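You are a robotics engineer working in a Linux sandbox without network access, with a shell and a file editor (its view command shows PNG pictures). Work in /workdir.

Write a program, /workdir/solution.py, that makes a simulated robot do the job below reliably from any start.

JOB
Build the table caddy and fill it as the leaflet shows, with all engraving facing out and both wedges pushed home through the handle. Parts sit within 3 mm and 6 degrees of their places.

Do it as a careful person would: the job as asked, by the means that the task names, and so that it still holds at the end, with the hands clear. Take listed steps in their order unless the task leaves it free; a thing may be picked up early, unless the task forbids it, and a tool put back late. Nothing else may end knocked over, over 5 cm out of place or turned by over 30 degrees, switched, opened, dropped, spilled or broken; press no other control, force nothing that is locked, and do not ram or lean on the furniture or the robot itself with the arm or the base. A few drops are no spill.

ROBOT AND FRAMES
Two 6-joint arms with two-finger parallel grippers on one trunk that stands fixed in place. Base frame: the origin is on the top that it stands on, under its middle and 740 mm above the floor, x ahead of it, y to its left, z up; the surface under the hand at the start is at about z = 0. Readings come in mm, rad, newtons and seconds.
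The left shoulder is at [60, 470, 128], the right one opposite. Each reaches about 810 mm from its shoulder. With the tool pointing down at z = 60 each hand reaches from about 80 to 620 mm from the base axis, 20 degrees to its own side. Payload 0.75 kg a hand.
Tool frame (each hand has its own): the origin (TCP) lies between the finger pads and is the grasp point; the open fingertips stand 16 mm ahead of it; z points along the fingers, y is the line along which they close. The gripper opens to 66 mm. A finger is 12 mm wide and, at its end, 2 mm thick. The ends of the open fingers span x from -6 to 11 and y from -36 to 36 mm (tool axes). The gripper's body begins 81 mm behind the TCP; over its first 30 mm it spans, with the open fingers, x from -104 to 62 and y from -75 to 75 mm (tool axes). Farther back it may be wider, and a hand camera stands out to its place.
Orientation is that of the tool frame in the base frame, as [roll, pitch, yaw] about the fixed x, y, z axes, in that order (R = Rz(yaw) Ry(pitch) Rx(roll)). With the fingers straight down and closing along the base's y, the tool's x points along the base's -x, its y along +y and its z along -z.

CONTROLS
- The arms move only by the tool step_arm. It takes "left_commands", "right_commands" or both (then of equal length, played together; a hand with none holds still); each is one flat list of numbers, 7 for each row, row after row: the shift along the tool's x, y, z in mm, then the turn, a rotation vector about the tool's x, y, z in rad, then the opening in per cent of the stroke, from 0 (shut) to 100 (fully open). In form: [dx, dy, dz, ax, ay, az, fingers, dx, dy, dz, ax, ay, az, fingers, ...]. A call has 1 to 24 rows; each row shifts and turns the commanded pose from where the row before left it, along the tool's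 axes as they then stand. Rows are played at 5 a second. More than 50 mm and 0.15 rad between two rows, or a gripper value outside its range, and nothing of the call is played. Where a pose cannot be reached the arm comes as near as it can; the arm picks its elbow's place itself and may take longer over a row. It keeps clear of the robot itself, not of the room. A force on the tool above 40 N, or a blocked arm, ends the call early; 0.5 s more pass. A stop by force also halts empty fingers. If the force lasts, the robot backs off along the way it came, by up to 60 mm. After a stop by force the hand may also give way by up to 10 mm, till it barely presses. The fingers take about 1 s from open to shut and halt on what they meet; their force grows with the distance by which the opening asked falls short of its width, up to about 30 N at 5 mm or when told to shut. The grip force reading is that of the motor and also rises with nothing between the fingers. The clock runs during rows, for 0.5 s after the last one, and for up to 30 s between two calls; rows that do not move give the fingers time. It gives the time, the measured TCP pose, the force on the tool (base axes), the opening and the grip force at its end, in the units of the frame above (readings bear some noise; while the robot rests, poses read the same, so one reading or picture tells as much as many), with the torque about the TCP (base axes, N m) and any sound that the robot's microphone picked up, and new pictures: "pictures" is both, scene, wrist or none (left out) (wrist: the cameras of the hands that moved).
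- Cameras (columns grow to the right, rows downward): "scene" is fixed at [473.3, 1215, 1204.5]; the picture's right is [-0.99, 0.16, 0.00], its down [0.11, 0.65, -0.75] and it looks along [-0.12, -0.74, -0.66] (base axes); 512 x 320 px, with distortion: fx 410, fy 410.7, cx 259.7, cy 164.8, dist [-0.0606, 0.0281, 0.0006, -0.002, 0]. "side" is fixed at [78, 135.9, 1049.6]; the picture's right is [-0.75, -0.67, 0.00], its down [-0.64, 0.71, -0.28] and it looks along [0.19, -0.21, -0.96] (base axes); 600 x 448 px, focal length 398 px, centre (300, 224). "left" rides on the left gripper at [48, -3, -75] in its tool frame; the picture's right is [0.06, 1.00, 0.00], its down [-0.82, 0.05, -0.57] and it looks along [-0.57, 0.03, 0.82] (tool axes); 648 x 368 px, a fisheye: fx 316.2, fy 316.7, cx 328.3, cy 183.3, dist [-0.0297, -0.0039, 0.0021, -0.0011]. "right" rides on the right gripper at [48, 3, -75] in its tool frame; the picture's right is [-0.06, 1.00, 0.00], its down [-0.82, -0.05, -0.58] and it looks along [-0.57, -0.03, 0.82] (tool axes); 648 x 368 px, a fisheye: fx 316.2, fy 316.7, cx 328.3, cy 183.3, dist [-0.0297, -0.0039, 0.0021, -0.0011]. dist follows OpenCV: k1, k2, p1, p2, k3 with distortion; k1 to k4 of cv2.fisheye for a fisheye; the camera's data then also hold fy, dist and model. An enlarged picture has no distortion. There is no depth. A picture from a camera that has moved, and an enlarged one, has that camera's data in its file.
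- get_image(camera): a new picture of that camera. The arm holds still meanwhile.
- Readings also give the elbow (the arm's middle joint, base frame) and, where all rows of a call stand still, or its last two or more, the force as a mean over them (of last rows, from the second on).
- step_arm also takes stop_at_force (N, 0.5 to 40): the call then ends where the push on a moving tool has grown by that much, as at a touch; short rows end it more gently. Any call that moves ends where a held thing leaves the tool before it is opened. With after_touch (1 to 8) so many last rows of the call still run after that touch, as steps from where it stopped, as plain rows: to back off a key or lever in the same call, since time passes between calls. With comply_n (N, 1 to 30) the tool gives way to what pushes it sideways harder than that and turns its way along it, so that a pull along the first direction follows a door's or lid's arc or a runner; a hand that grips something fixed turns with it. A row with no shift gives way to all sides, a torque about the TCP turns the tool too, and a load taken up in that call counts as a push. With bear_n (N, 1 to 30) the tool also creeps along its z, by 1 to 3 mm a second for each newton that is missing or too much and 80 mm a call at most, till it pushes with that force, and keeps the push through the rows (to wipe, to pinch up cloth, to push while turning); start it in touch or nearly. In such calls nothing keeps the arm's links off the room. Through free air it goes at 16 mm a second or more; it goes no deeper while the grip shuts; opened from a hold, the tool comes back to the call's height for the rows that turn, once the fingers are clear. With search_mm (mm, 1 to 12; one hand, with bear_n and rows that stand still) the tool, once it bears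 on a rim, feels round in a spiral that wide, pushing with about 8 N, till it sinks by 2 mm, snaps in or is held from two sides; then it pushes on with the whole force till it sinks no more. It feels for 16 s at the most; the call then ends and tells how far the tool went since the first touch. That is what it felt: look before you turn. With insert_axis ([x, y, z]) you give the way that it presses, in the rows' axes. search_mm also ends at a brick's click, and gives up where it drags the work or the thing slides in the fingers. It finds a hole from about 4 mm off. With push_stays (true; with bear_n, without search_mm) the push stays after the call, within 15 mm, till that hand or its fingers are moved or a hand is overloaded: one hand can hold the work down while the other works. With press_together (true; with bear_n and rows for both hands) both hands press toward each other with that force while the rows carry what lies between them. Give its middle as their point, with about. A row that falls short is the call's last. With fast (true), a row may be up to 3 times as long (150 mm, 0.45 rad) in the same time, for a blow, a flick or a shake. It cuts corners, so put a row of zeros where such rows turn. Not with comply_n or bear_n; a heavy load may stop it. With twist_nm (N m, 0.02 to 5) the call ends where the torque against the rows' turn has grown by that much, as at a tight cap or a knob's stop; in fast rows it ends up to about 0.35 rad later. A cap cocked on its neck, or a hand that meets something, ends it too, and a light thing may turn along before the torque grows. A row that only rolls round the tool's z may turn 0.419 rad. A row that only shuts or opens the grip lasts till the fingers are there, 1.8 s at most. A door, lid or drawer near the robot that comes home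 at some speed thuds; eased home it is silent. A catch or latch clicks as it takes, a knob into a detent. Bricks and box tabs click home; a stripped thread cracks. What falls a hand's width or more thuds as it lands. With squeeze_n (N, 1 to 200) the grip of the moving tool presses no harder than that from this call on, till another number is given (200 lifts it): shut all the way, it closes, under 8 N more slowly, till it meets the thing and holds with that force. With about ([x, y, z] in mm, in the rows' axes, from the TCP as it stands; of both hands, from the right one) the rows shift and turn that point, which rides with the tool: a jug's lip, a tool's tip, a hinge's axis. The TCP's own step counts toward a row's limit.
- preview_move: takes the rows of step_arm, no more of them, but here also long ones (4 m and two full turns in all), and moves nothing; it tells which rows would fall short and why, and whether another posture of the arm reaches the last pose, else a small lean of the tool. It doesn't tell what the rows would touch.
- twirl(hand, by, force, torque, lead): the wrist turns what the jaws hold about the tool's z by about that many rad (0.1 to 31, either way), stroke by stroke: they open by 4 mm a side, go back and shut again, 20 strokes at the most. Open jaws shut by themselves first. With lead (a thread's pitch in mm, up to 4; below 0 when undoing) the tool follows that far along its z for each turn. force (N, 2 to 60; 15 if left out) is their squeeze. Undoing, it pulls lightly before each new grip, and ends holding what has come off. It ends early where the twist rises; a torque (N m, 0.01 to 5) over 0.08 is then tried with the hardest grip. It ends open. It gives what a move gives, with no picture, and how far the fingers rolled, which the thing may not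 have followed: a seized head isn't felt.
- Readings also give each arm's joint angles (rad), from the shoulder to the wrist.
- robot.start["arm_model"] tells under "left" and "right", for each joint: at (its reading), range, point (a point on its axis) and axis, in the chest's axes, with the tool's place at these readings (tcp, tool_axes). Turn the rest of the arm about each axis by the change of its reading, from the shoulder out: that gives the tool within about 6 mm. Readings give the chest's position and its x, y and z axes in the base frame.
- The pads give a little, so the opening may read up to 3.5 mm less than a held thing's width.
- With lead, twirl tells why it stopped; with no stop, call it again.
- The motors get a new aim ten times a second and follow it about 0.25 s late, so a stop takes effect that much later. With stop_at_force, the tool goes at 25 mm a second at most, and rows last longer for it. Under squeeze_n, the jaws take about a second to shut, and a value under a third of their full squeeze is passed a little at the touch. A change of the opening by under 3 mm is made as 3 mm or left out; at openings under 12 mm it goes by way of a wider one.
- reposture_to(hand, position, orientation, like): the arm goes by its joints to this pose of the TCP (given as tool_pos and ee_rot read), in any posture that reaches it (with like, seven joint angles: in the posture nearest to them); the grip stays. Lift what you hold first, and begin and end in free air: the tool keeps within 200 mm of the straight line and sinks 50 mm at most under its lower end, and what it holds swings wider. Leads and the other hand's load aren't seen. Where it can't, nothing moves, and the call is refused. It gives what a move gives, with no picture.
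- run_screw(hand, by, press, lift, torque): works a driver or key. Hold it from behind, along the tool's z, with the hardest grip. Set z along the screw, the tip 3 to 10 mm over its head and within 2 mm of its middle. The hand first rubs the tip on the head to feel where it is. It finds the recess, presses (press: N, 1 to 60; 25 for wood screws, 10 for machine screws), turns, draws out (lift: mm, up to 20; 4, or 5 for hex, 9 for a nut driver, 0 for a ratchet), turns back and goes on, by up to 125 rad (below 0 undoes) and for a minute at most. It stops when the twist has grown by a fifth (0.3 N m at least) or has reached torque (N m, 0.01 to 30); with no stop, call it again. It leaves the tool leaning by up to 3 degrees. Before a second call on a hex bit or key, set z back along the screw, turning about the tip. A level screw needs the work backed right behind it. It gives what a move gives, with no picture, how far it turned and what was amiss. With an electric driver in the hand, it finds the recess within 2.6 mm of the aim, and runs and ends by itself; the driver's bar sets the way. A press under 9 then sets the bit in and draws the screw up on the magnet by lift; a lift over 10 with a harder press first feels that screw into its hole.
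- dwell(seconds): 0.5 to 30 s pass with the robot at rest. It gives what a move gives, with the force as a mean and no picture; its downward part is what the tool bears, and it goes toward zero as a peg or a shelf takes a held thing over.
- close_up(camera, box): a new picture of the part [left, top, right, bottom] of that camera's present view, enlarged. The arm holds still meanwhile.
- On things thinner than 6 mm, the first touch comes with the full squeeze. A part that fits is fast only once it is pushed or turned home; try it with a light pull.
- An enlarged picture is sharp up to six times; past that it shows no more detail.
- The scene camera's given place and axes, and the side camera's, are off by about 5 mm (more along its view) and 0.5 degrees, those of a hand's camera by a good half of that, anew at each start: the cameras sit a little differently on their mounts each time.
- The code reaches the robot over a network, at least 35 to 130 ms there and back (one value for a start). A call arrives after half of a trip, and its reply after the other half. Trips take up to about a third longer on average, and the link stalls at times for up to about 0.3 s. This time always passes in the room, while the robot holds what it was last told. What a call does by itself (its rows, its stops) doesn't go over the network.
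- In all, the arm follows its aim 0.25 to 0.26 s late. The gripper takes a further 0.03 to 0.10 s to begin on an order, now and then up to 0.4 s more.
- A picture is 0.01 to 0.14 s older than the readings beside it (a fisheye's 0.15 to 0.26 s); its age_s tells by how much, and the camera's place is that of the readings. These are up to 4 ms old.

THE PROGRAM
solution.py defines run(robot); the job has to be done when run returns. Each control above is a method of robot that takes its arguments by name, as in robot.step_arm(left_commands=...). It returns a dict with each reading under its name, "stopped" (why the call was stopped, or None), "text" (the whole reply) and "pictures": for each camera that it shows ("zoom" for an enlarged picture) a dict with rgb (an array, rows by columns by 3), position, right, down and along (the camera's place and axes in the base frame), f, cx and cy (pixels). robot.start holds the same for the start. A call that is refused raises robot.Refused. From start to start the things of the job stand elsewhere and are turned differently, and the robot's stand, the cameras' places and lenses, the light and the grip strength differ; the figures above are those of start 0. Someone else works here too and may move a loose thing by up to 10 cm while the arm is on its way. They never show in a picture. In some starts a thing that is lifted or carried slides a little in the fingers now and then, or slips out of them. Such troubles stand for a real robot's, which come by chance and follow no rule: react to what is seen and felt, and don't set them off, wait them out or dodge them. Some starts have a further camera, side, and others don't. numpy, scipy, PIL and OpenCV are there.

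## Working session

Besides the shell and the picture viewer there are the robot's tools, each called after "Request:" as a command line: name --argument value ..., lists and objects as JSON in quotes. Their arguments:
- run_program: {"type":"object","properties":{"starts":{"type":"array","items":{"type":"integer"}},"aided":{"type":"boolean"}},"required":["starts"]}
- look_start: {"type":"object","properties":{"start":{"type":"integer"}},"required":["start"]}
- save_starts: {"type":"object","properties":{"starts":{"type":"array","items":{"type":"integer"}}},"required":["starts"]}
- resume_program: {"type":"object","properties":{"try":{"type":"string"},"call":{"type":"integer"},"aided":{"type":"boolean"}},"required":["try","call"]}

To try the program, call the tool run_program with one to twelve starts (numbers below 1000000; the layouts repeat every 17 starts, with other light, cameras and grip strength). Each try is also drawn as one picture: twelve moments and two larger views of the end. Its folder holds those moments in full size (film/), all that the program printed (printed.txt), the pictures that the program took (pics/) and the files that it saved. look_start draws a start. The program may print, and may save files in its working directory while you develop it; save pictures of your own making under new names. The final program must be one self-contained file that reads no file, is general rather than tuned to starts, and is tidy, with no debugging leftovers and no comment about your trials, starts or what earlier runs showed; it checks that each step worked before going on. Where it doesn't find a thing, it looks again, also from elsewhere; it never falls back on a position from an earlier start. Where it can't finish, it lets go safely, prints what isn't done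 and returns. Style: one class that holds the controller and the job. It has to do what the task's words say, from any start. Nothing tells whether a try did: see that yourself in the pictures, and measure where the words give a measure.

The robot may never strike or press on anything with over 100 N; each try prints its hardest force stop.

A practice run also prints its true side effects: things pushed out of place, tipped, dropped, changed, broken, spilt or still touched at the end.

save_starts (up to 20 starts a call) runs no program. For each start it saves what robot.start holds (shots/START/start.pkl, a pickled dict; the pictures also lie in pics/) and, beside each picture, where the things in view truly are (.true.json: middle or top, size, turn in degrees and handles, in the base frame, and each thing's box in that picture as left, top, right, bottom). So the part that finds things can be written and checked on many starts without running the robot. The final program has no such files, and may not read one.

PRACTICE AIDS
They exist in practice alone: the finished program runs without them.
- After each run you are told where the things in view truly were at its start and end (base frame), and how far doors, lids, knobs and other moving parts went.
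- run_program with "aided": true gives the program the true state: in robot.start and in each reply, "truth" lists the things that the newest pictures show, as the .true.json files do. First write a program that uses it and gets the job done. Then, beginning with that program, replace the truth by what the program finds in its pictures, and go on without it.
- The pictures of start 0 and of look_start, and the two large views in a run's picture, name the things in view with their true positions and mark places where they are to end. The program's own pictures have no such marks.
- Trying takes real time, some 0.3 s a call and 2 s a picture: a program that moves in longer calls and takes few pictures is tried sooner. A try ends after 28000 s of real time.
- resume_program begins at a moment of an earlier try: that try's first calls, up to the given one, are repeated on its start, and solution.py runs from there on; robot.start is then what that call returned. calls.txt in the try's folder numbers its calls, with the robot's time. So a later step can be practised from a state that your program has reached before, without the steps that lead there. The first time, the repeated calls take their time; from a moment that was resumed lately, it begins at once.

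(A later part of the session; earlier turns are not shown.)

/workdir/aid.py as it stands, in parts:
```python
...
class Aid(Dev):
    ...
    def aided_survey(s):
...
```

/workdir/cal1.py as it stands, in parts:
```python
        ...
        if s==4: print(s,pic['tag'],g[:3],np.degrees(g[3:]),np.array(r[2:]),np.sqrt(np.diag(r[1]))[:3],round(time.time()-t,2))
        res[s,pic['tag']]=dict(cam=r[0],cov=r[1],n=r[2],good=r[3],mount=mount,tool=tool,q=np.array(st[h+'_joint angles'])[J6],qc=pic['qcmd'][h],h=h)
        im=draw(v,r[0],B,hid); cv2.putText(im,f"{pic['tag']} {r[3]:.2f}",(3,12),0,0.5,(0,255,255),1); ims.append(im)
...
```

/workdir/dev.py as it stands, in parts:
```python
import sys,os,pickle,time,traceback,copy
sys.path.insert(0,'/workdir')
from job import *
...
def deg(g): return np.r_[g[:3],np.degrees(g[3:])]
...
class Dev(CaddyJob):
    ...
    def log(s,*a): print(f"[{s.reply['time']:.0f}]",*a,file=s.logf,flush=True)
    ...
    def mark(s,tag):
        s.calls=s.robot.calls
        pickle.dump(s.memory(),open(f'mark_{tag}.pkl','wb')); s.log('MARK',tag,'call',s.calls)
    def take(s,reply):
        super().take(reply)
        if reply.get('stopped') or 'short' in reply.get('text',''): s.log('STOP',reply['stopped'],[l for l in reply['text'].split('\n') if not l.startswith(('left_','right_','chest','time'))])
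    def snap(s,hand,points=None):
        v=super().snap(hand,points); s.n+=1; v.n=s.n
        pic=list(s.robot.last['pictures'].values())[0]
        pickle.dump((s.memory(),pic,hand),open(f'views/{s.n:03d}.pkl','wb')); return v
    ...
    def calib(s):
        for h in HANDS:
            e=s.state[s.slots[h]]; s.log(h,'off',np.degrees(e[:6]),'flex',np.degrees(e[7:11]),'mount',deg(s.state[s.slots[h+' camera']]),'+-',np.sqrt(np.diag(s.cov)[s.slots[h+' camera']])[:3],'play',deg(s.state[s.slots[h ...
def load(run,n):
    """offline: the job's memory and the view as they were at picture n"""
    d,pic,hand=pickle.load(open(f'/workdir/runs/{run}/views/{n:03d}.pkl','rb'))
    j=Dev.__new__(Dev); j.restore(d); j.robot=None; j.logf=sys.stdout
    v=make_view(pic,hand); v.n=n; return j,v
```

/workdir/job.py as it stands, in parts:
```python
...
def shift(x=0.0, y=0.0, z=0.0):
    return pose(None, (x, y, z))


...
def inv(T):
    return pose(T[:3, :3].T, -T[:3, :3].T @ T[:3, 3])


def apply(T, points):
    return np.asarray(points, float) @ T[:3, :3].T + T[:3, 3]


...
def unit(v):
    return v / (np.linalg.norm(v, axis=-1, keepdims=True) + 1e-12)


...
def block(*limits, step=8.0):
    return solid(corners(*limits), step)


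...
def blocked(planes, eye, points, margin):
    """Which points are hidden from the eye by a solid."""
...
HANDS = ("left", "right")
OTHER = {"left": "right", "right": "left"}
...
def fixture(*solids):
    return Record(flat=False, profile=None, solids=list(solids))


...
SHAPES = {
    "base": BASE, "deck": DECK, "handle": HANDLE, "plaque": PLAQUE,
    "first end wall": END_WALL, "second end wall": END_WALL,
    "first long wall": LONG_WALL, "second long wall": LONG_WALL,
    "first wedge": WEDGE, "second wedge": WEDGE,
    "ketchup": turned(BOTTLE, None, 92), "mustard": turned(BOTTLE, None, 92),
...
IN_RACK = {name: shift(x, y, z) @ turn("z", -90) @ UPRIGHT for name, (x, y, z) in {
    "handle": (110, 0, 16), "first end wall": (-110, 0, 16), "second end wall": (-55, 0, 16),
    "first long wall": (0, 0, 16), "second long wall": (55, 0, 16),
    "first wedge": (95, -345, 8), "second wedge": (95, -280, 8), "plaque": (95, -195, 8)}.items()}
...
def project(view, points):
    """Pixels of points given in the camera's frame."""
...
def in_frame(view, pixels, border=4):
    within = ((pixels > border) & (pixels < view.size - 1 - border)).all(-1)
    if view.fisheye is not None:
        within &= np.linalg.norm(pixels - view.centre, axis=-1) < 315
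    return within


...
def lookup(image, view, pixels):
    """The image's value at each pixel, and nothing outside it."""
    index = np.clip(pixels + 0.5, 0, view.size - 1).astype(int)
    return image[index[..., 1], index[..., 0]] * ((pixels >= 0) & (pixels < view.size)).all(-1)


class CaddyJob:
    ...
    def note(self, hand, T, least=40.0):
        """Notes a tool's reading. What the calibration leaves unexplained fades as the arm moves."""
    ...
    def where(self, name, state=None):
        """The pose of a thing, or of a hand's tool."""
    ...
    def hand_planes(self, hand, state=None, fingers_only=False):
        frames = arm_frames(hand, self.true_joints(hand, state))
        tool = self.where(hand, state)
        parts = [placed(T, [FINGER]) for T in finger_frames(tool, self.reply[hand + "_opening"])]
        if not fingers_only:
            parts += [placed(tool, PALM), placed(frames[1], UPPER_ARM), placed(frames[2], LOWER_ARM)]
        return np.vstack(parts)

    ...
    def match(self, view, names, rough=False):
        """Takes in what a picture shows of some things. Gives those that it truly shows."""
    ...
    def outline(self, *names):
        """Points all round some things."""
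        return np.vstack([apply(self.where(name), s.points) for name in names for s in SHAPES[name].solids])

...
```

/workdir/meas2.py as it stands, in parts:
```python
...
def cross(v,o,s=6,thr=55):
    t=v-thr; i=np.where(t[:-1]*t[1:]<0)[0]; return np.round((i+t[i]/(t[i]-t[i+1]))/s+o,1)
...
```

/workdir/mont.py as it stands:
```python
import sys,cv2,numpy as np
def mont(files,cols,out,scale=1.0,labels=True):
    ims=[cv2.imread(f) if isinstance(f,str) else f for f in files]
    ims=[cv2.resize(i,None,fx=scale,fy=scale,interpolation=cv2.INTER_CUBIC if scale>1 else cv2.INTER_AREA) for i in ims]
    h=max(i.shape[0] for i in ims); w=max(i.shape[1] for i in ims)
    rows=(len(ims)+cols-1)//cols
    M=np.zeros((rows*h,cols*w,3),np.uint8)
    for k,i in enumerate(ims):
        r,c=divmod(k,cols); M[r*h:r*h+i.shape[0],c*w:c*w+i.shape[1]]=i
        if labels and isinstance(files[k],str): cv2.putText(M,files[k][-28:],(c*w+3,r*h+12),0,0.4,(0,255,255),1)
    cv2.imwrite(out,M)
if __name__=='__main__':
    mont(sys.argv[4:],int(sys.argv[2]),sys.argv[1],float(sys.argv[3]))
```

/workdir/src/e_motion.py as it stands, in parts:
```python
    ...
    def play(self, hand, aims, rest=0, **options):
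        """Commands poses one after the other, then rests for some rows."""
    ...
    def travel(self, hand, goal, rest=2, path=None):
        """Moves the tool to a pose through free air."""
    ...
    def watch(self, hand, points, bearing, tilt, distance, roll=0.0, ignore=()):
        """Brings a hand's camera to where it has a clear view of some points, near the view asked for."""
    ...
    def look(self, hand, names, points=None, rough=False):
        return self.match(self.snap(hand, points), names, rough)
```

```bash
cd /workdir
cat > solution.py <<'E'
import sys
sys.path.insert(0,'/workdir')
from aid import *
def run(robot):
    j=Aid(robot); j.aided_survey()
    try: body(j)
    except Exception: j.log(traceback.format_exc())
def resync(j,h,T):
    j.take(j.robot.reposture_to(hand=h,position=T[:3,3].tolist(),orientation=Rotation.from_matrix(T[:3,:3]).as_euler('xyz').tolist(),like=j.reply[h+'_joint angles']))
    j.log('reposture',deg(gap(T,j.read[h])),[l for l in j.reply['text'].split('\n') if not l.startswith(('left_','right_','chest','time'))]); j.aim[h]=T
def body(j):
    SHAPES['unknown']=fixture(block(0,800,-700,450,0,150,step=4000),block(480,800,-250,330,0,270,step=4000)); j.put('unknown',np.eye(4),np.zeros(6))
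    j.travel('left',PARKED['left']); j.log('parked',deg(gap(j.aim['left'],j.read['left'])))
    resync(j,'left',j.aim['left']); j.play('left',[],2); j.log('after',deg(gap(j.aim['left'],j.read['left'])))
    resync(j,'left',j.aim['left']@shift(10,10,0)); j.play('left',[],2); j.log('after',deg(gap(j.aim['left'],j.read['left'])))
    j.play('left',[j.aim['left']@shift(-10,-10,0)],2); j.log('after',deg(gap(j.aim['left'],j.read['left'])))
    for h,sg in (('right',-1),('left',1)):
        j.travel(OTHER[h],PARKED[OTHER[h]])
        for k,a in enumerate(((-80,25,400,0),(-70,25,340,60),(-70,25,340,-60),(-90,45,420,0))):
            P=j.outline('base')
            if j.watch(h,P,a[0]*sg,*a[1:],ignore=['base','unknown']):
                if k==0: j.snap(h)
                j.look(h,['base'],P,True)
        if h=='right':
            j.watch(h,np.array([[290.,-300,0]]),35,20,380,ignore=['unknown']); j.snap(h); j.look(h,['deck'],j.outline('deck'),True)
    names=list(IN_RACK)
    P=j.outline(*names[:5])
    for a in ((-10,35,420),(-70,35,400)):
        if j.watch('left',np.array([[330.,220,40]]),*a,ignore=names+['racks','unknown']): j.snap('left'); j.look('left',names,P,True)
    j.watch('left',np.array([[560.,40,130]]),-25,65,420,ignore=['unknown','leaflet']); j.snap('left'); j.snap('left',j.outline('leaflet'))
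    j.watch('left',np.array([[300.,20,40]]),-70,30,420,ignore=['unknown']); j.snap('left')
    j.travel('left',PARKED['left'])
    for p,a in (((300,-30),(65,30,420)),((520,-200),(30,35,420)),((530,-480),(0,35,420)),((260,-520),(-15,15,420)),((170,-220),(65,15,420))):
        j.log(j.watch('right',np.array([[*p,40.]]),*a,ignore=['unknown'])); j.snap('right')
    j.calib(); j.mark('surveyed')
E
```

```text
(no output)
```

Request:
run_program --starts '[2,3,5,6,7,13,16,25]' --aided true

```text
start 2: the program ran to its end; ended at 105 s after 54 calls; force stops 0; side effects: none; picture: runs/025_start2/film.png
truly, at the start (base frame, mm): caddy base middle [246.0, -108.0, 5.0], turned 177.0 degrees; caddy end wall middle [240.0, 245.0, 40.0], turned -90.0 degrees; engraved caddy wall middle [350.0, 245.0, 37.0], turned -90.0 degrees; caddy end wall middle [295.0, 245.0, 40.0], turned -90.0 degrees; engraved caddy wall middle [405.0, 245.0, 37.0], turned -90.0 degrees; caddy handle middle [460.0, 245.0, 75.0], turned -90.0 degrees; ketchup bottle middle [427.0, -200.0, 73.0], turned 3.0 degrees; mustard bottle middle [447.0, -294.0, 73.0], turned -135.0 degrees; salt shaker middle [198.0, -488.0, 44.0], turned 79.0 degrees; pepper shaker middle [519.0, -356.0, 44.0], turned -3.0 degrees; toothpick dispenser middle [553.0, -485.0, 44.0], turned -138.0 degrees; caddy deck middle [261.0, -254.0, 22.0], turned -103.0 degrees; caddy wedge middle [445.0, -37.0, 24.0], turned -90.0 degrees; caddy wedge middle [445.0, -102.0, 24.0], turned -90.0 degrees; menu plaque middle [445.0, 50.0, 64.0], turned -90.0 degrees; caddy leaflet middle [609.0, 30.0, 133.0], turned -89.0 degrees
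truly, at the end (base frame, mm): caddy base middle [246.0, -108.0, 5.0], turned 177.0 degrees; caddy end wall middle [240.0, 245.0, 40.0], turned -90.0 degrees; engraved caddy wall middle [350.0, 245.0, 37.0], turned -90.0 degrees; caddy end wall middle [295.0, 245.0, 40.0], turned -90.0 degrees; engraved caddy wall middle [405.0, 245.0, 37.0], turned -90.0 degrees; caddy handle middle [460.0, 245.0, 75.0], turned -90.0 degrees; ketchup bottle middle [427.0, -200.0, 73.0], turned 3.0 degrees; mustard bottle middle [447.0, -294.0, 73.0], turned -135.0 degrees; salt shaker middle [198.0, -488.0, 44.0], turned 79.0 degrees; pepper shaker middle [519.0, -356.0, 44.0], turned -3.0 degrees; toothpick dispenser middle [553.0, -485.0, 44.0], turned -138.0 degrees; caddy deck middle [261.0, -254.0, 22.0], turned -103.0 degrees; caddy wedge middle [445.0, -37.0, 24.0], turned -90.0 degrees; caddy wedge middle [445.0, -102.0, 24.0], turned -90.0 degrees; menu plaque middle [445.0, 50.0, 64.0], turned -90.0 degrees

start 3: the program ran to its end; ended at 87 s after 53 calls; force stops 0; side effects: none; picture: runs/025_start3/film.png
truly, at the start (base frame, mm): caddy base middle [194.0, -79.0, 5.0], turned -29.0 degrees; caddy end wall middle [190.0, 195.0, 40.0], turned -90.0 degrees; engraved caddy wall middle [300.0, 195.0, 37.0], turned -90.0 degrees; caddy end wall middle [245.0, 195.0, 40.0], turned -90.0 degrees; engraved caddy wall middle [355.0, 195.0, 37.0], turned -90.0 degrees; caddy handle middle [410.0, 195.0, 75.0], turned -90.0 degrees; ketchup bottle middle [201.0, -594.0, 73.0], turned -132.0 degrees; mustard bottle middle [383.0, -552.0, 73.0], turned 131.0 degrees; salt shaker middle [566.0, -514.0, 44.0], turned 27.0 degrees; pepper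 shaker middle [414.0, -239.0, 44.0], turned 66.0 degrees; toothpick dispenser middle [531.0, -310.0, 44.0], turned -9.0 degrees; caddy deck middle [265.0, -340.0, 23.0], turned -90.0 degrees; caddy wedge middle [395.0, -87.0, 24.0], turned -90.0 degrees; caddy wedge middle [395.0, -152.0, 24.0], turned -90.0 degrees; menu plaque middle [395.0, 0.0, 64.0], turned -90.0 degrees; folded orange t-shirt middle [279.0, 833.0, 52.0], turned -90.0 degrees
truly, at the end (base frame, mm): caddy base middle [194.0, -79.0, 5.0], turned -29.0 degrees; caddy end wall middle [190.0, 195.0, 40.0], turned -90.0 degrees; engraved caddy wall middle [300.0, 195.0, 37.0], turned -90.0 degrees; caddy end wall middle [245.0, 195.0, 40.0], turned -90.0 degrees; engraved caddy wall middle [355.0, 195.0, 37.0], turned -90.0 degrees; caddy handle middle [410.0, 195.0, 75.0], turned -90.0 degrees; ketchup bottle middle [201.0, -594.0, 73.0], turned -132.0 degrees; mustard bottle middle [383.0, -552.0, 73.0], turned 131.0 degrees; salt shaker middle [566.0, -514.0, 44.0], turned 27.0 degrees; pepper shaker middle [414.0, -239.0, 44.0], turned 66.0 degrees; toothpick dispenser middle [531.0, -310.0, 44.0], turned -9.0 degrees; caddy deck middle [265.0, -340.0, 23.0], turned -90.0 degrees; caddy wedge middle [395.0, -87.0, 24.0], turned -90.0 degrees; caddy wedge middle [395.0, -152.0, 24.0], turned -90.0 degrees; menu plaque middle [395.0, 0.0, 64.0], turned -90.0 degrees

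start 5: the program ran to its end; ended at 95 s after 52 calls; force stops 0; side effects: none; picture: runs/025_start5/film.png
truly, at the start (base frame, mm): caddy base middle [150.0, -31.0, 5.0], turned 93.0 degrees; caddy end wall middle [240.0, 245.0, 40.0], turned -90.0 degrees; engraved caddy wall middle [350.0, 245.0, 37.0], turned -90.0 degrees; caddy end wall middle [295.0, 245.0, 40.0], turned -90.0 degrees; engraved caddy wall middle [405.0, 245.0, 37.0], turned -90.0 degrees; caddy handle middle [460.0, 245.0, 75.0], turned -90.0 degrees; ketchup bottle middle [584.0, -405.0, 73.0], turned 20.0 degrees; mustard bottle middle [277.0, 60.0, 73.0], turned 72.0 degrees; salt shaker middle [546.0, -254.0, 44.0], turned 37.0 degrees; pepper shaker middle [423.0, -436.0, 44.0], turned -69.0 degrees; toothpick dispenser middle [276.0, -485.0, 44.0], turned 117.0 degrees; caddy deck middle [315.0, -290.0, 23.0], turned -90.0 degrees; caddy wedge middle [445.0, -37.0, 24.0], turned -90.0 degrees; caddy wedge middle [445.0, -102.0, 24.0], turned -90.0 degrees; menu plaque middle [445.0, 50.0, 64.0], turned -90.0 degrees; caddy leaflet middle [608.0, 6.0, 133.0], turned -92.0 degrees
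truly, at the end (base frame, mm): caddy base middle [150.0, -31.0, 5.0], turned 93.0 degrees; caddy end wall middle [240.0, 245.0, 40.0], turned -90.0 degrees; engraved caddy wall middle [350.0, 245.0, 37.0], turned -90.0 degrees; caddy end wall middle [295.0, 245.0, 40.0], turned -90.0 degrees; engraved caddy wall middle [405.0, 245.0, 37.0], turned -90.0 degrees; caddy handle middle [460.0, 245.0, 75.0], turned -90.0 degrees; ketchup bottle middle [584.0, -405.0, 73.0], turned 20.0 degrees; mustard bottle middle [277.0, 60.0, 73.0], turned 72.0 degrees; salt shaker middle [546.0, -254.0, 44.0], turned 37.0 degrees; pepper shaker middle [423.0, -436.0, 44.0], turned -69.0 degrees; toothpick dispenser middle [276.0, -485.0, 44.0], turned 117.0 degrees; caddy deck middle [315.0, -290.0, 23.0], turned -90.0 degrees; caddy wedge middle [445.0, -37.0, 24.0], turned -90.0 degrees; caddy wedge middle [445.0, -102.0, 24.0], turned -90.0 degrees; menu plaque middle [445.0, 50.0, 64.0], turned -90.0 degrees

start 6: the program ran to its end; ended at 89 s after 53 calls; force stops 0; side effects: none; picture: runs/025_start6/film.png
truly, at the start (base frame, mm): caddy base middle [195.0, -42.0, 5.0], turned -95.0 degrees; caddy end wall middle [240.0, 245.0, 40.0], turned -90.0 degrees; engraved caddy wall middle [350.0, 245.0, 37.0], turned -90.0 degrees; caddy end wall middle [295.0, 245.0, 40.0], turned -90.0 degrees; engraved caddy wall middle [405.0, 245.0, 37.0], turned -90.0 degrees; caddy handle middle [460.0, 245.0, 75.0], turned -90.0 degrees; ketchup bottle middle [337.0, 15.0, 73.0], turned 16.0 degrees; mustard bottle middle [365.0, 97.0, 73.0], turned 63.0 degrees; salt shaker middle [209.0, -469.0, 44.0], turned 28.0 degrees; pepper shaker middle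 [490.0, -248.0, 44.0], turned 155.0 degrees; toothpick dispenser middle [349.0, -578.0, 44.0], turned -80.0 degrees; caddy deck middle [315.0, -290.0, 23.0], turned -90.0 degrees; caddy wedge middle [445.0, -37.0, 24.0], turned -90.0 degrees; caddy wedge middle [445.0, -102.0, 24.0], turned -90.0 degrees; menu plaque middle [445.0, 50.0, 64.0], turned -90.0 degrees; caddy leaflet middle [607.0, 18.0, 133.0], turned -92.0 degrees
truly, at the end (base frame, mm): caddy base middle [195.0, -42.0, 5.0], turned -95.0 degrees; caddy end wall middle [240.0, 245.0, 40.0], turned -90.0 degrees; engraved caddy wall middle [350.0, 245.0, 37.0], turned -90.0 degrees; caddy end wall middle [295.0, 245.0, 40.0], turned -90.0 degrees; engraved caddy wall middle [405.0, 245.0, 37.0], turned -90.0 degrees; caddy handle middle [460.0, 245.0, 75.0], turned -90.0 degrees; ketchup bottle middle [337.0, 15.0, 73.0], turned 16.0 degrees; mustard bottle middle [365.0, 97.0, 73.0], turned 63.0 degrees; salt shaker middle [209.0, -469.0, 44.0], turned 28.0 degrees; pepper shaker middle [490.0, -248.0, 44.0], turned 155.0 degrees; toothpick dispenser middle [349.0, -578.0, 44.0], turned -80.0 degrees; caddy deck middle [315.0, -290.0, 23.0], turned -90.0 degrees; caddy wedge middle [445.0, -37.0, 24.0], turned -90.0 degrees; caddy wedge middle [445.0, -102.0, 24.0], turned -90.0 degrees; menu plaque middle [445.0, 50.0, 64.0], turned -90.0 degrees

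start 7: the program ran to its end; ended at 39 s after 22 calls; force stops 0; side effects: none; picture: runs/025_start7/film.png
truly, at the start (base frame, mm): caddy base middle [195.0, 27.0, 5.0], turned -22.0 degrees; caddy end wall middle [240.0, 295.0, 40.0], turned -90.0 degrees; engraved caddy wall middle [350.0, 295.0, 37.0], turned -90.0 degrees; caddy end wall middle [295.0, 295.0, 40.0], turned -90.0 degrees; engraved caddy wall middle [405.0, 295.0, 37.0], turned -90.0 degrees; caddy handle middle [460.0, 295.0, 75.0], turned -90.0 degrees; ketchup bottle middle [631.0, -218.0, 73.0], turned 4.0 degrees; mustard bottle middle [393.0, -60.0, 73.0], turned 88.0 degrees; salt shaker middle [488.0, -155.0, 44.0], turned -13.0 degrees; pepper shaker middle [195.0, -203.0, 44.0], turned -85.0 degrees; toothpick dispenser middle [413.0, -338.0, 44.0], turned -73.0 degrees; caddy deck middle [315.0, -240.0, 23.0], turned -90.0 degrees; caddy wedge middle [445.0, 13.0, 24.0], turned -90.0 degrees; caddy wedge middle [445.0, -52.0, 24.0], turned -90.0 degrees; menu plaque middle [445.0, 100.0, 64.0], turned -90.0 degrees; caddy leaflet middle [604.0, 106.0, 133.0], turned -92.0 degrees
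truly, at the end (base frame, mm): caddy base middle [195.0, 27.0, 5.0], turned -22.0 degrees; caddy end wall middle [240.0, 295.0, 40.0], turned -90.0 degrees; engraved caddy wall middle [350.0, 295.0, 37.0], turned -90.0 degrees; caddy end wall middle [295.0, 295.0, 40.0], turned -90.0 degrees; engraved caddy wall middle [405.0, 295.0, 37.0], turned -90.0 degrees; caddy handle middle [460.0, 295.0, 75.0], turned -90.0 degrees; ketchup bottle middle [631.0, -218.0, 73.0], turned 4.0 degrees; mustard bottle middle [393.0, -60.0, 73.0], turned 88.0 degrees; salt shaker middle [488.0, -155.0, 44.0], turned -13.0 degrees; pepper shaker middle [195.0, -203.0, 44.0], turned -85.0 degrees; toothpick dispenser middle [413.0, -338.0, 44.0], turned -73.0 degrees; caddy deck middle [315.0, -240.0, 23.0], turned -90.0 degrees; caddy wedge middle [445.0, 13.0, 24.0], turned -90.0 degrees; caddy wedge middle [445.0, -52.0, 24.0], turned -90.0 degrees; menu plaque middle [445.0, 100.0, 64.0], turned -90.0 degrees

start 13: the program ran to its end; ended at 90 s after 53 calls; force stops 0; side effects: none; picture: runs/025_start13/film.png
truly, at the start (base frame, mm): caddy base middle [256.0, -44.0, 5.0], turned 106.0 degrees; caddy end wall middle [240.0, 245.0, 40.0], turned -90.0 degrees; engraved caddy wall middle [350.0, 245.0, 37.0], turned -90.0 degrees; caddy end wall middle [295.0, 245.0, 40.0], turned -90.0 degrees; engraved caddy wall middle [405.0, 245.0, 37.0], turned -90.0 degrees; caddy handle middle [460.0, 245.0, 75.0], turned -90.0 degrees; ketchup bottle middle [459.0, -411.0, 73.0], turned 154.0 degrees; mustard bottle middle [417.0, -564.0, 21.0], turned 146.0 degrees; salt shaker middle [415.0, -329.0, 44.0], turned -177.0 degrees; pepper shaker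 middle [459.0, -570.0, 44.0], turned -15.0 degrees; toothpick dispenser middle [116.0, -261.0, 44.0], turned -95.0 degrees; caddy deck middle [315.0, -290.0, 23.0], turned -90.0 degrees; caddy wedge middle [445.0, -37.0, 24.0], turned -90.0 degrees; caddy wedge middle [445.0, -102.0, 24.0], turned -90.0 degrees; menu plaque middle [445.0, 50.0, 64.0], turned -90.0 degrees; caddy leaflet middle [613.0, -41.0, 133.0], turned -90.0 degrees
truly, at the end (base frame, mm): caddy base middle [256.0, -44.0, 5.0], turned 106.0 degrees; caddy end wall middle [240.0, 245.0, 40.0], turned -90.0 degrees; engraved caddy wall middle [350.0, 245.0, 37.0], turned -90.0 degrees; caddy end wall middle [295.0, 245.0, 40.0], turned -90.0 degrees; engraved caddy wall middle [405.0, 245.0, 37.0], turned -90.0 degrees; caddy handle middle [460.0, 245.0, 75.0], turned -90.0 degrees; ketchup bottle middle [459.0, -411.0, 73.0], turned 154.0 degrees; mustard bottle middle [417.0, -564.0, 21.0], turned 146.0 degrees; salt shaker middle [415.0, -329.0, 44.0], turned -177.0 degrees; pepper shaker middle [459.0, -570.0, 44.0], turned -15.0 degrees; toothpick dispenser middle [116.0, -261.0, 44.0], turned -95.0 degrees; caddy deck middle [315.0, -290.0, 23.0], turned -90.0 degrees; caddy wedge middle [445.0, -37.0, 24.0], turned -90.0 degrees; caddy wedge middle [445.0, -102.0, 24.0], turned -90.0 degrees; menu plaque middle [445.0, 50.0, 64.0], turned -90.0 degrees

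start 16: the program ran to its end; ended at 89 s after 53 calls; force stops 0; side effects: none; picture: runs/025_start16/film.png
truly, at the start (base frame, mm): caddy base middle [250.0, 21.0, 5.0], turned 173.0 degrees; caddy end wall middle [240.0, 245.0, 40.0], turned -90.0 degrees; engraved caddy wall middle [350.0, 245.0, 37.0], turned -90.0 degrees; caddy end wall middle [295.0, 245.0, 40.0], turned -90.0 degrees; engraved caddy wall middle [405.0, 245.0, 37.0], turned -90.0 degrees; caddy handle middle [460.0, 245.0, 75.0], turned -90.0 degrees; ketchup bottle middle [644.0, -406.0, 73.0], turned -172.0 degrees; mustard bottle middle [374.0, -105.0, 73.0], turned -151.0 degrees; salt shaker middle [371.0, -502.0, 44.0], turned -122.0 degrees; pepper shaker middle [159.0, -96.0, 44.0], turned 144.0 degrees; toothpick dispenser middle [466.0, -256.0, 44.0], turned 34.0 degrees; caddy deck middle [315.0, -290.0, 23.0], turned -90.0 degrees; caddy wedge middle [445.0, -37.0, 24.0], turned -90.0 degrees; caddy wedge middle [445.0, -102.0, 24.0], turned -90.0 degrees; menu plaque middle [445.0, 50.0, 64.0], turned -90.0 degrees; caddy leaflet middle [614.0, 10.0, 133.0], turned -90.0 degrees
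truly, at the end (base frame, mm): caddy base middle [250.0, 21.0, 5.0], turned 173.0 degrees; caddy end wall middle [240.0, 245.0, 40.0], turned -90.0 degrees; engraved caddy wall middle [350.0, 245.0, 37.0], turned -90.0 degrees; caddy end wall middle [295.0, 245.0, 40.0], turned -90.0 degrees; engraved caddy wall middle [405.0, 245.0, 37.0], turned -90.0 degrees; caddy handle middle [460.0, 245.0, 75.0], turned -90.0 degrees; ketchup bottle middle [644.0, -406.0, 73.0], turned -172.0 degrees; mustard bottle middle [374.0, -105.0, 73.0], turned -151.0 degrees; salt shaker middle [371.0, -502.0, 44.0], turned -122.0 degrees; pepper shaker middle [159.0, -96.0, 44.0], turned 144.0 degrees; toothpick dispenser middle [466.0, -256.0, 44.0], turned 34.0 degrees; caddy deck middle [315.0, -290.0, 23.0], turned -90.0 degrees; caddy wedge middle [445.0, -37.0, 24.0], turned -90.0 degrees; caddy wedge middle [445.0, -102.0, 24.0], turned -90.0 degrees; menu plaque middle [445.0, 50.0, 64.0], turned -90.0 degrees

start 25: the program ran to its end; ended at 96 s after 53 calls; force stops 0; side effects: none; picture: runs/025_start25/film.png
truly, at the start (base frame, mm): caddy base middle [214.0, -71.0, 5.0], turned -32.0 degrees; caddy end wall middle [240.0, 245.0, 40.0], turned -90.0 degrees; engraved caddy wall middle [350.0, 245.0, 37.0], turned -90.0 degrees; caddy end wall middle [295.0, 245.0, 40.0], turned -90.0 degrees; engraved caddy wall middle [405.0, 245.0, 37.0], turned -90.0 degrees; caddy handle middle [460.0, 245.0, 75.0], turned -90.0 degrees; ketchup bottle middle [427.0, -198.0, 73.0], turned -115.0 degrees; mustard bottle middle [561.0, -242.0, 73.0], turned 0.0 degrees; salt shaker middle [497.0, -388.0, 44.0], turned -108.0 degrees; pepper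 shaker middle [338.0, -531.0, 44.0], turned -107.0 degrees; toothpick dispenser middle [388.0, -316.0, 44.0], turned -14.0 degrees; caddy deck middle [236.0, -239.0, 19.0], turned -105.0 degrees; caddy wedge middle [445.0, -37.0, 24.0], turned -90.0 degrees; caddy wedge middle [445.0, -102.0, 24.0], turned -90.0 degrees; menu plaque middle [445.0, 50.0, 64.0], turned -90.0 degrees; caddy leaflet middle [599.0, 59.0, 133.0], turned -88.0 degrees
truly, at the end (base frame, mm): caddy base middle [214.0, -71.0, 5.0], turned -32.0 degrees; caddy end wall middle [240.0, 245.0, 40.0], turned -90.0 degrees; engraved caddy wall middle [350.0, 245.0, 37.0], turned -90.0 degrees; caddy end wall middle [295.0, 245.0, 40.0], turned -90.0 degrees; engraved caddy wall middle [405.0, 245.0, 37.0], turned -90.0 degrees; caddy handle middle [460.0, 245.0, 75.0], turned -90.0 degrees; ketchup bottle middle [427.0, -198.0, 73.0], turned -115.0 degrees; mustard bottle middle [561.0, -242.0, 73.0], turned 0.0 degrees; salt shaker middle [497.0, -388.0, 44.0], turned -108.0 degrees; pepper shaker middle [338.0, -531.0, 44.0], turned -107.0 degrees; toothpick dispenser middle [388.0, -316.0, 44.0], turned -14.0 degrees; caddy deck middle [236.0, -239.0, 19.0], turned -105.0 degrees; caddy wedge middle [445.0, -37.0, 24.0], turned -90.0 degrees; caddy wedge middle [445.0, -102.0, 24.0], turned -90.0 degrees; menu plaque middle [445.0, 50.0, 64.0], turned -90.0 degrees
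```

```bash
cd /workdir && cat runs/025_start2/log.txt | cut -c1-220; for s in 3 5 6 7 13 16 25; do tail -1 runs/025_start$s/log.txt; ls runs/025_start$s/views/*.pkl | wc -l; done
```

```text
[4] parked [ 0.49 -0.09  0.09  0.68 -0.16  0.  ]
[4] reposture [-0.13  1.2   1.9   0.05  0.24 -0.23] []
[6] after [-0.    1.01  2.19 -0.07  0.41 -0.23]
[6] reposture [-3.03 -1.92  3.43 -0.01  0.75  0.  ] []
[7] after [-2.13 -1.97  3.52 -0.01  0.93  0.  ]
[9] after [ 2.71  1.66  5.47 -0.02  1.33 -0.17]
[15] fit 2 right rough {} 0.01s
[19] fit 3 right rough {} 0.01s
[27] fit 4 right rough {} 0.01s
[32] fit 5 right rough {} 0.01s
[37] fit 7 right rough {} 0.01s
[44] fit 9 left rough {} 0.01s
[52] fit 10 left rough {} 0.01s
[62] fit 11 left rough {} 0.01s
[68] fit 12 left rough {} 0.01s
[73] fit 14 left rough {} 0.03s
[77] fit 16 left rough {} 0.04s
[91] True
[94] True
[97] True
[100] True
[105] True
[105] left off [0. 0. 0. 0. 0. 0.] flex [1.  0.6 6.  6. ] mount [0. 0. 0. 0. 0. 0.] +- [3. 3. 3.] play [0. 0. 0. 0. 0. 0.]
[105] right off [0. 0. 0. 0. 0. 0.] flex [1.  0.6 6.  6. ] mount [0. 0. 0. 0. 0. 0.] +- [3. 3. 3.] play [0. 0. 0. 0. 0. 0.]
[105] MARK surveyed call 54
[87] MARK surveyed call 53
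24
[95] MARK surveyed call 52
24
[89] MARK surveyed call 53
24

7
[90] MARK surveyed call 53
24
[89] MARK surveyed call 53
24
[96] MARK surveyed call 53
24
```

```bash
cd /workdir && tail -4 runs/025_start7/log.txt; cat > multi.py <<'E'
# multi.py RUNNO cols scale starts(comma) n... -> v/a.png
import sys,pickle,cv2
from mont import mont
ims=[]
for s in sys.argv[4].split(','):
  for n in sys.argv[5:]:
    r=f'runs/{sys.argv[1]}_start{s}/views'
    if n[0]=='j': ims.append(cv2.imread(f'{r}/{int(n[1:]):03d}.jpg')); continue
    d,pic,h=pickle.load(open(f'{r}/{int(n):03d}.pkl','rb')); im=pic['rgb'][...,::-1].copy(); cv2.putText(im,f's{s} {n} {h}',(3,14),0,0.5,(0,255,255),1); ims.append(im)
mont(ims,int(sys.argv[2]),'v/a.png',float(sys.argv[3]))
E
python3 multi.py 025 3 0.8 2,3,5,13,16,25 18; cp v/a.png v/b.png; python3 multi.py 025 3 0.8 13 1 6 8 13 15 19 20 21 22 23 24
```

```text
  File "/workdir/job.py", line 901, in travel
    raise RuntimeError(f"no free way for the {hand} arm")
RuntimeError: no free way for the right arm
```

View /workdir/v/b.png

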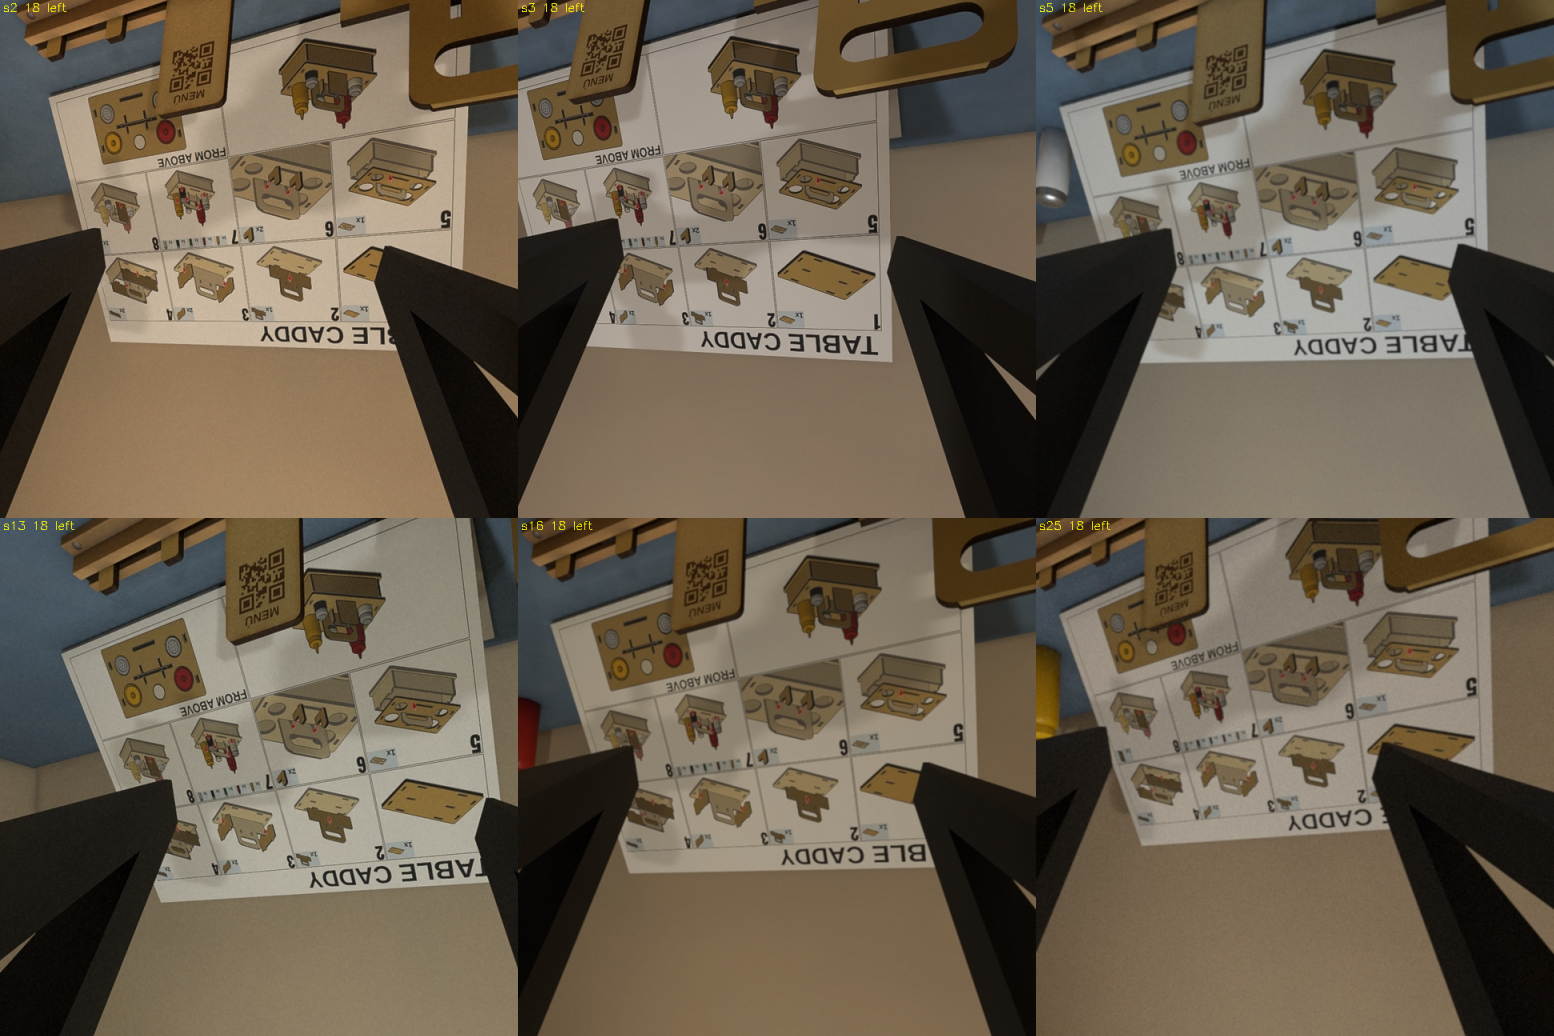

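View /workdir/v/a.png

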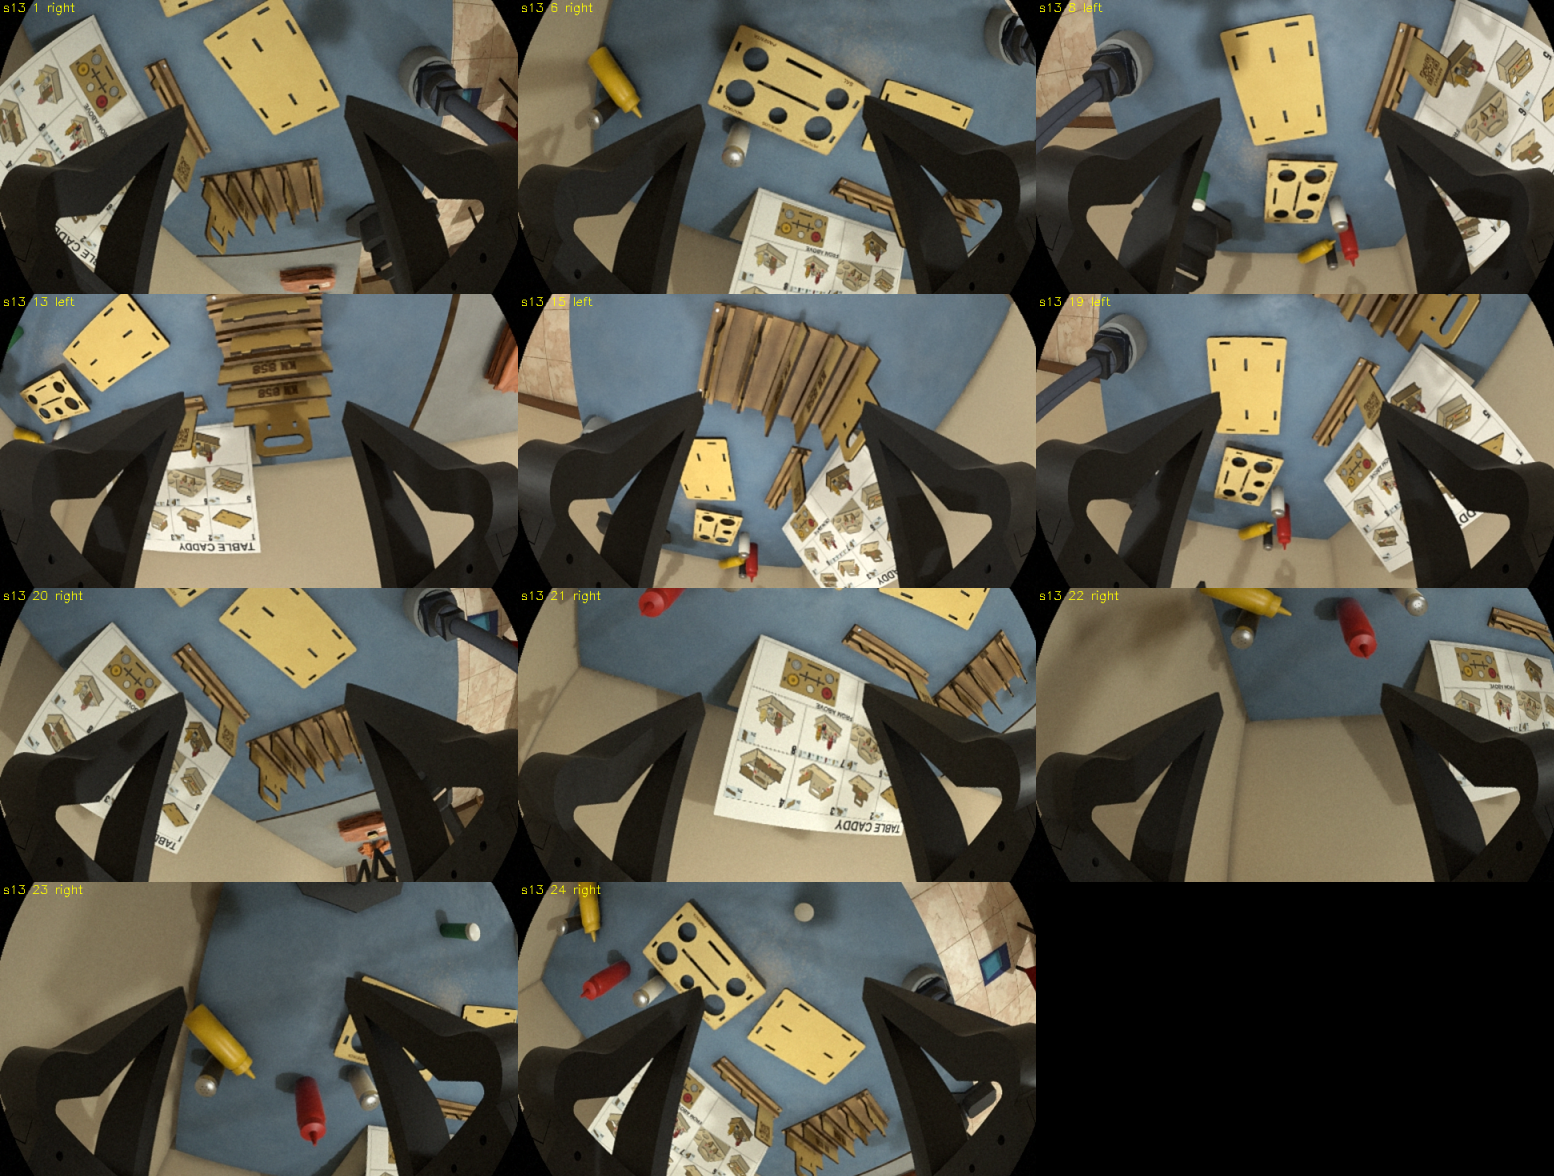

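```bash
cd /workdir && cat > stats.py <<'E'
from dev import *
import collections
D={}
for s in (2,3,5,6,13,16,25):
    run=f'025_start{s}'; j,_=load(run,1); j.log=lambda *a:None; del j.things['unknown']; views={}
    for n in range(1,25):
        k,v=load(run,n)
        for h in HANDS: j.note(h,k.read[h],0.4)
        j.reply=k.reply
        if n in (2,3,4,5,9,10,11,12): j.match(v,['base'],True)
        elif n==7: j.match(v,['deck'],True)
        elif n in (14,16): j.match(v,list(IN_RACK),True)
        if v.fisheye is not None: views[n]=(v,dict(k.read))
    for n,(v,read) in views.items():
        for h in HANDS: j.note(h,read[h],0.4)
        v.camera=j.where(v.hand+' camera'); v.linear=None; v.rgb=v.rgb.astype(np.uint8)
        v.screens=np.vstack([j.hand_planes(v.hand,None,True),j.hand_planes(OTHER[v.hand])])
    D[s]=({n:j.where(n) for n in j.things},{n:v for n,(v,_) in views.items()})
pickle.dump(D,open('v/survey.pkl','wb'))
E
python3 stats.py && cat > stats2.py <<'E'
from dev import *
import collections
D=pickle.load(open('v/survey.pkl','rb')); C=collections.defaultdict(list)
for s,(P,views) in D.items():
    tabs=[]
    for n,v in views.items():
        def col(X):
            px=project(v,apply(inv(v.camera),X)); ok=in_frame(v,px)&~blocked(v.screens,v.camera[:3,3],X,3)&(apply(inv(v.camera),X)[:,2]>20)
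            return lookup(v.rgb.astype(float).transpose(2,0,1)[0],v,px)[ok],px[ok]
        def rgb(X):
            _,px=col(np.array(X,float)); i=(px+.5).astype(int); return v.rgb[i[:,1],i[:,0]].astype(float)
        G=np.array([(x,y,0) for x in range(80,600,15) for y in range(-560,400,15)]); c=rgb(G); c=c[c[:,2]>c[:,0]]
        t=np.median(c,0); tabs.append(t)
        C['table'].append(c[::40]/t)
        for name in ('ketchup','mustard','salt','pepper','toothpicks'):
            if s==13 and name=='mustard': continue
            eye=v.camera[:3,3]; p=P[name][:3,3]; d=eye-p
            if np.hypot(*d[:2])<0.45*d[2] or np.linalg.norm(d)>650: continue
            r=SHAPES[name].radius; side=unit(np.cross(d,(0,0,1))); f=unit(d*[1,1,0])
            C[name].append(rgb([p+f*r*.8+side*r*a+(0,0,z) for a in(-.5,0,.5) for z in (12,25,40,52)])/t)
            if name in('salt','pepper','toothpicks'): C[name+' cap'].append(rgb([p+side*r*a+(0,0,86) for a in(-.4,0,.4)])/t)
        C['base'].append(rgb(apply(P['base'],[(x,y,5) for x in(-80,0,80) for y in(-28,28)]))/t)
        C['rack'].append(rgb(apply(P['racks'],[(x,y,20) for x in(-120,-80,-25,25,80) for y in(-60,0,60)]))/t)
        C['leaflet'].append(rgb(apply(P['leaflet'],[(-96+z*96/265,y,z) for z in(10,100,200) for y in(-190,0,190)]))/t)
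        C['wall'].append(rgb(apply(P['racks'],[(x,-880,80) for x in(-100,0,100,200)]))/t)
    print(s,np.array(tabs).min(0),np.array(tabs).max(0))
for k,c in C.items():
    c=np.log(np.vstack(c)+0.03); f=np.c_[c[:,0]-c[:,1],c[:,1]-c[:,2],c[:,1]]
    print(f'{k:15s}',len(c),*[f'{n}: {np.percentile(f[:,i],[10,25,50,75,90])}' for i,n in enumerate(('r-g','g-b','g'))])
E
python3 stats2.py
```

```text
2 [ 89.  99. 107.] [120. 135. 145.]
3 [70. 77. 84.] [ 99. 111. 124.]
5 [ 74.  90. 103.] [121.  142.5 163. ]
6 [ 85. 101. 110.] [117. 136. 147.]
13 [ 77.5  91.  100. ] [103. 121. 133.]
16 [70. 79. 83.] [110. 124. 131.]
25 [65. 74. 81.] [120. 135. 149.]
table           1213 r-g: [-0.02 -0.01 -0.    0.01  0.04] g-b: [-0.02 -0.01  0.    0.01  0.04] g: [-0.22 -0.08  0.03  0.11  0.19]
ketchup         371 r-g: [0.75 0.96 1.17 1.35 1.46] g-b: [-0.02  0.02  0.06  0.12  0.18] g: [-1.52 -1.4  -1.23 -1.11 -0.95]
mustard         392 r-g: [0.33 0.37 0.41 0.44 0.71] g-b: [0.53 0.8  1.09 1.34 1.62] g: [-0.72 -0.49 -0.29 -0.04  0.12]
salt            203 r-g: [0.1  0.13 0.16 0.18 0.2 ] g-b: [0.08 0.11 0.16 0.19 0.23] g: [-0.45 -0.16  0.09  0.33  0.47]
salt cap        43 r-g: [0.17 0.2  0.23 0.27 0.28] g-b: [0.15 0.2  0.24 0.27 0.3 ] g: [-0.08 -0.01  0.08  0.22  0.55]
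pepper          307 r-g: [-0.06 -0.02  0.03  0.13  0.35] g-b: [-0.05 -0.02  0.02  0.08  0.7 ] g: [-1.5  -1.4  -1.26 -1.09 -0.91]
pepper cap      70 r-g: [0.17 0.2  0.23 0.25 0.27] g-b: [0.15 0.19 0.23 0.28 0.31] g: [-0.09 -0.04  0.08  0.3   0.6 ]
toothpicks      256 r-g: [-0.58 -0.53 -0.47 -0.37 -0.13] g-b: [0.33 0.48 0.55 0.59 0.64] g: [-0.83 -0.66 -0.43 -0.25 -0.06]
toothpicks cap  57 r-g: [0.14 0.15 0.17 0.18 0.19] g-b: [0.15 0.16 0.18 0.2  0.21] g: [0.55 0.67 0.75 0.82 0.9 ]
base            256 r-g: [0.27 0.29 0.3  0.31 0.32] g-b: [0.58 0.61 0.62 0.64 0.65] g: [0.49 0.53 0.57 0.61 0.66]
rack            540 r-g: [0.34 0.36 0.38 0.41 0.44] g-b: [0.41 0.44 0.5  0.55 0.68] g: [-0.54 -0.29 -0.11 -0.01  0.05]
leaflet         313 r-g: [0.17 0.18 0.19 0.25 0.36] g-b: [0.15 0.17 0.19 0.34 0.58] g: [-0.03  0.18  0.44  0.59  0.7 ]
wall            121 r-g: [0.23 0.25 0.26 0.27 0.28] g-b: [0.26 0.3  0.32 0.33 0.35] g: [0.18 0.25 0.28 0.31 0.35]
```

```bash
cd /workdir && python3 - <<'E'
import pickle,cv2
from mont import mont
ims=[]
for r,n in (('025_start2',7),('025_start25',7),('025_start13',16),('025_start2',3),('025_start25',4),('023_start0',11)):
    d,pic,h=pickle.load(open(f'runs/{r}/views/{n:03d}.pkl','rb')); im=pic['rgb'][...,::-1].copy(); cv2.putText(im,f'{r} {n}',(3,14),0,0.5,(0,255,255),1); ims.append(im)
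mont(ims,3,'v/a.png',0.8)
E
ls runs/023_start0/film
```

```text
00_0s.png
01_32s.png
02_60s.png
03_84s.png
04_106s.png
05_144s.png
06_170s.png
07_220s.png
08_279s.png
09_347s.png
10_430s.png
11_529s.png
```

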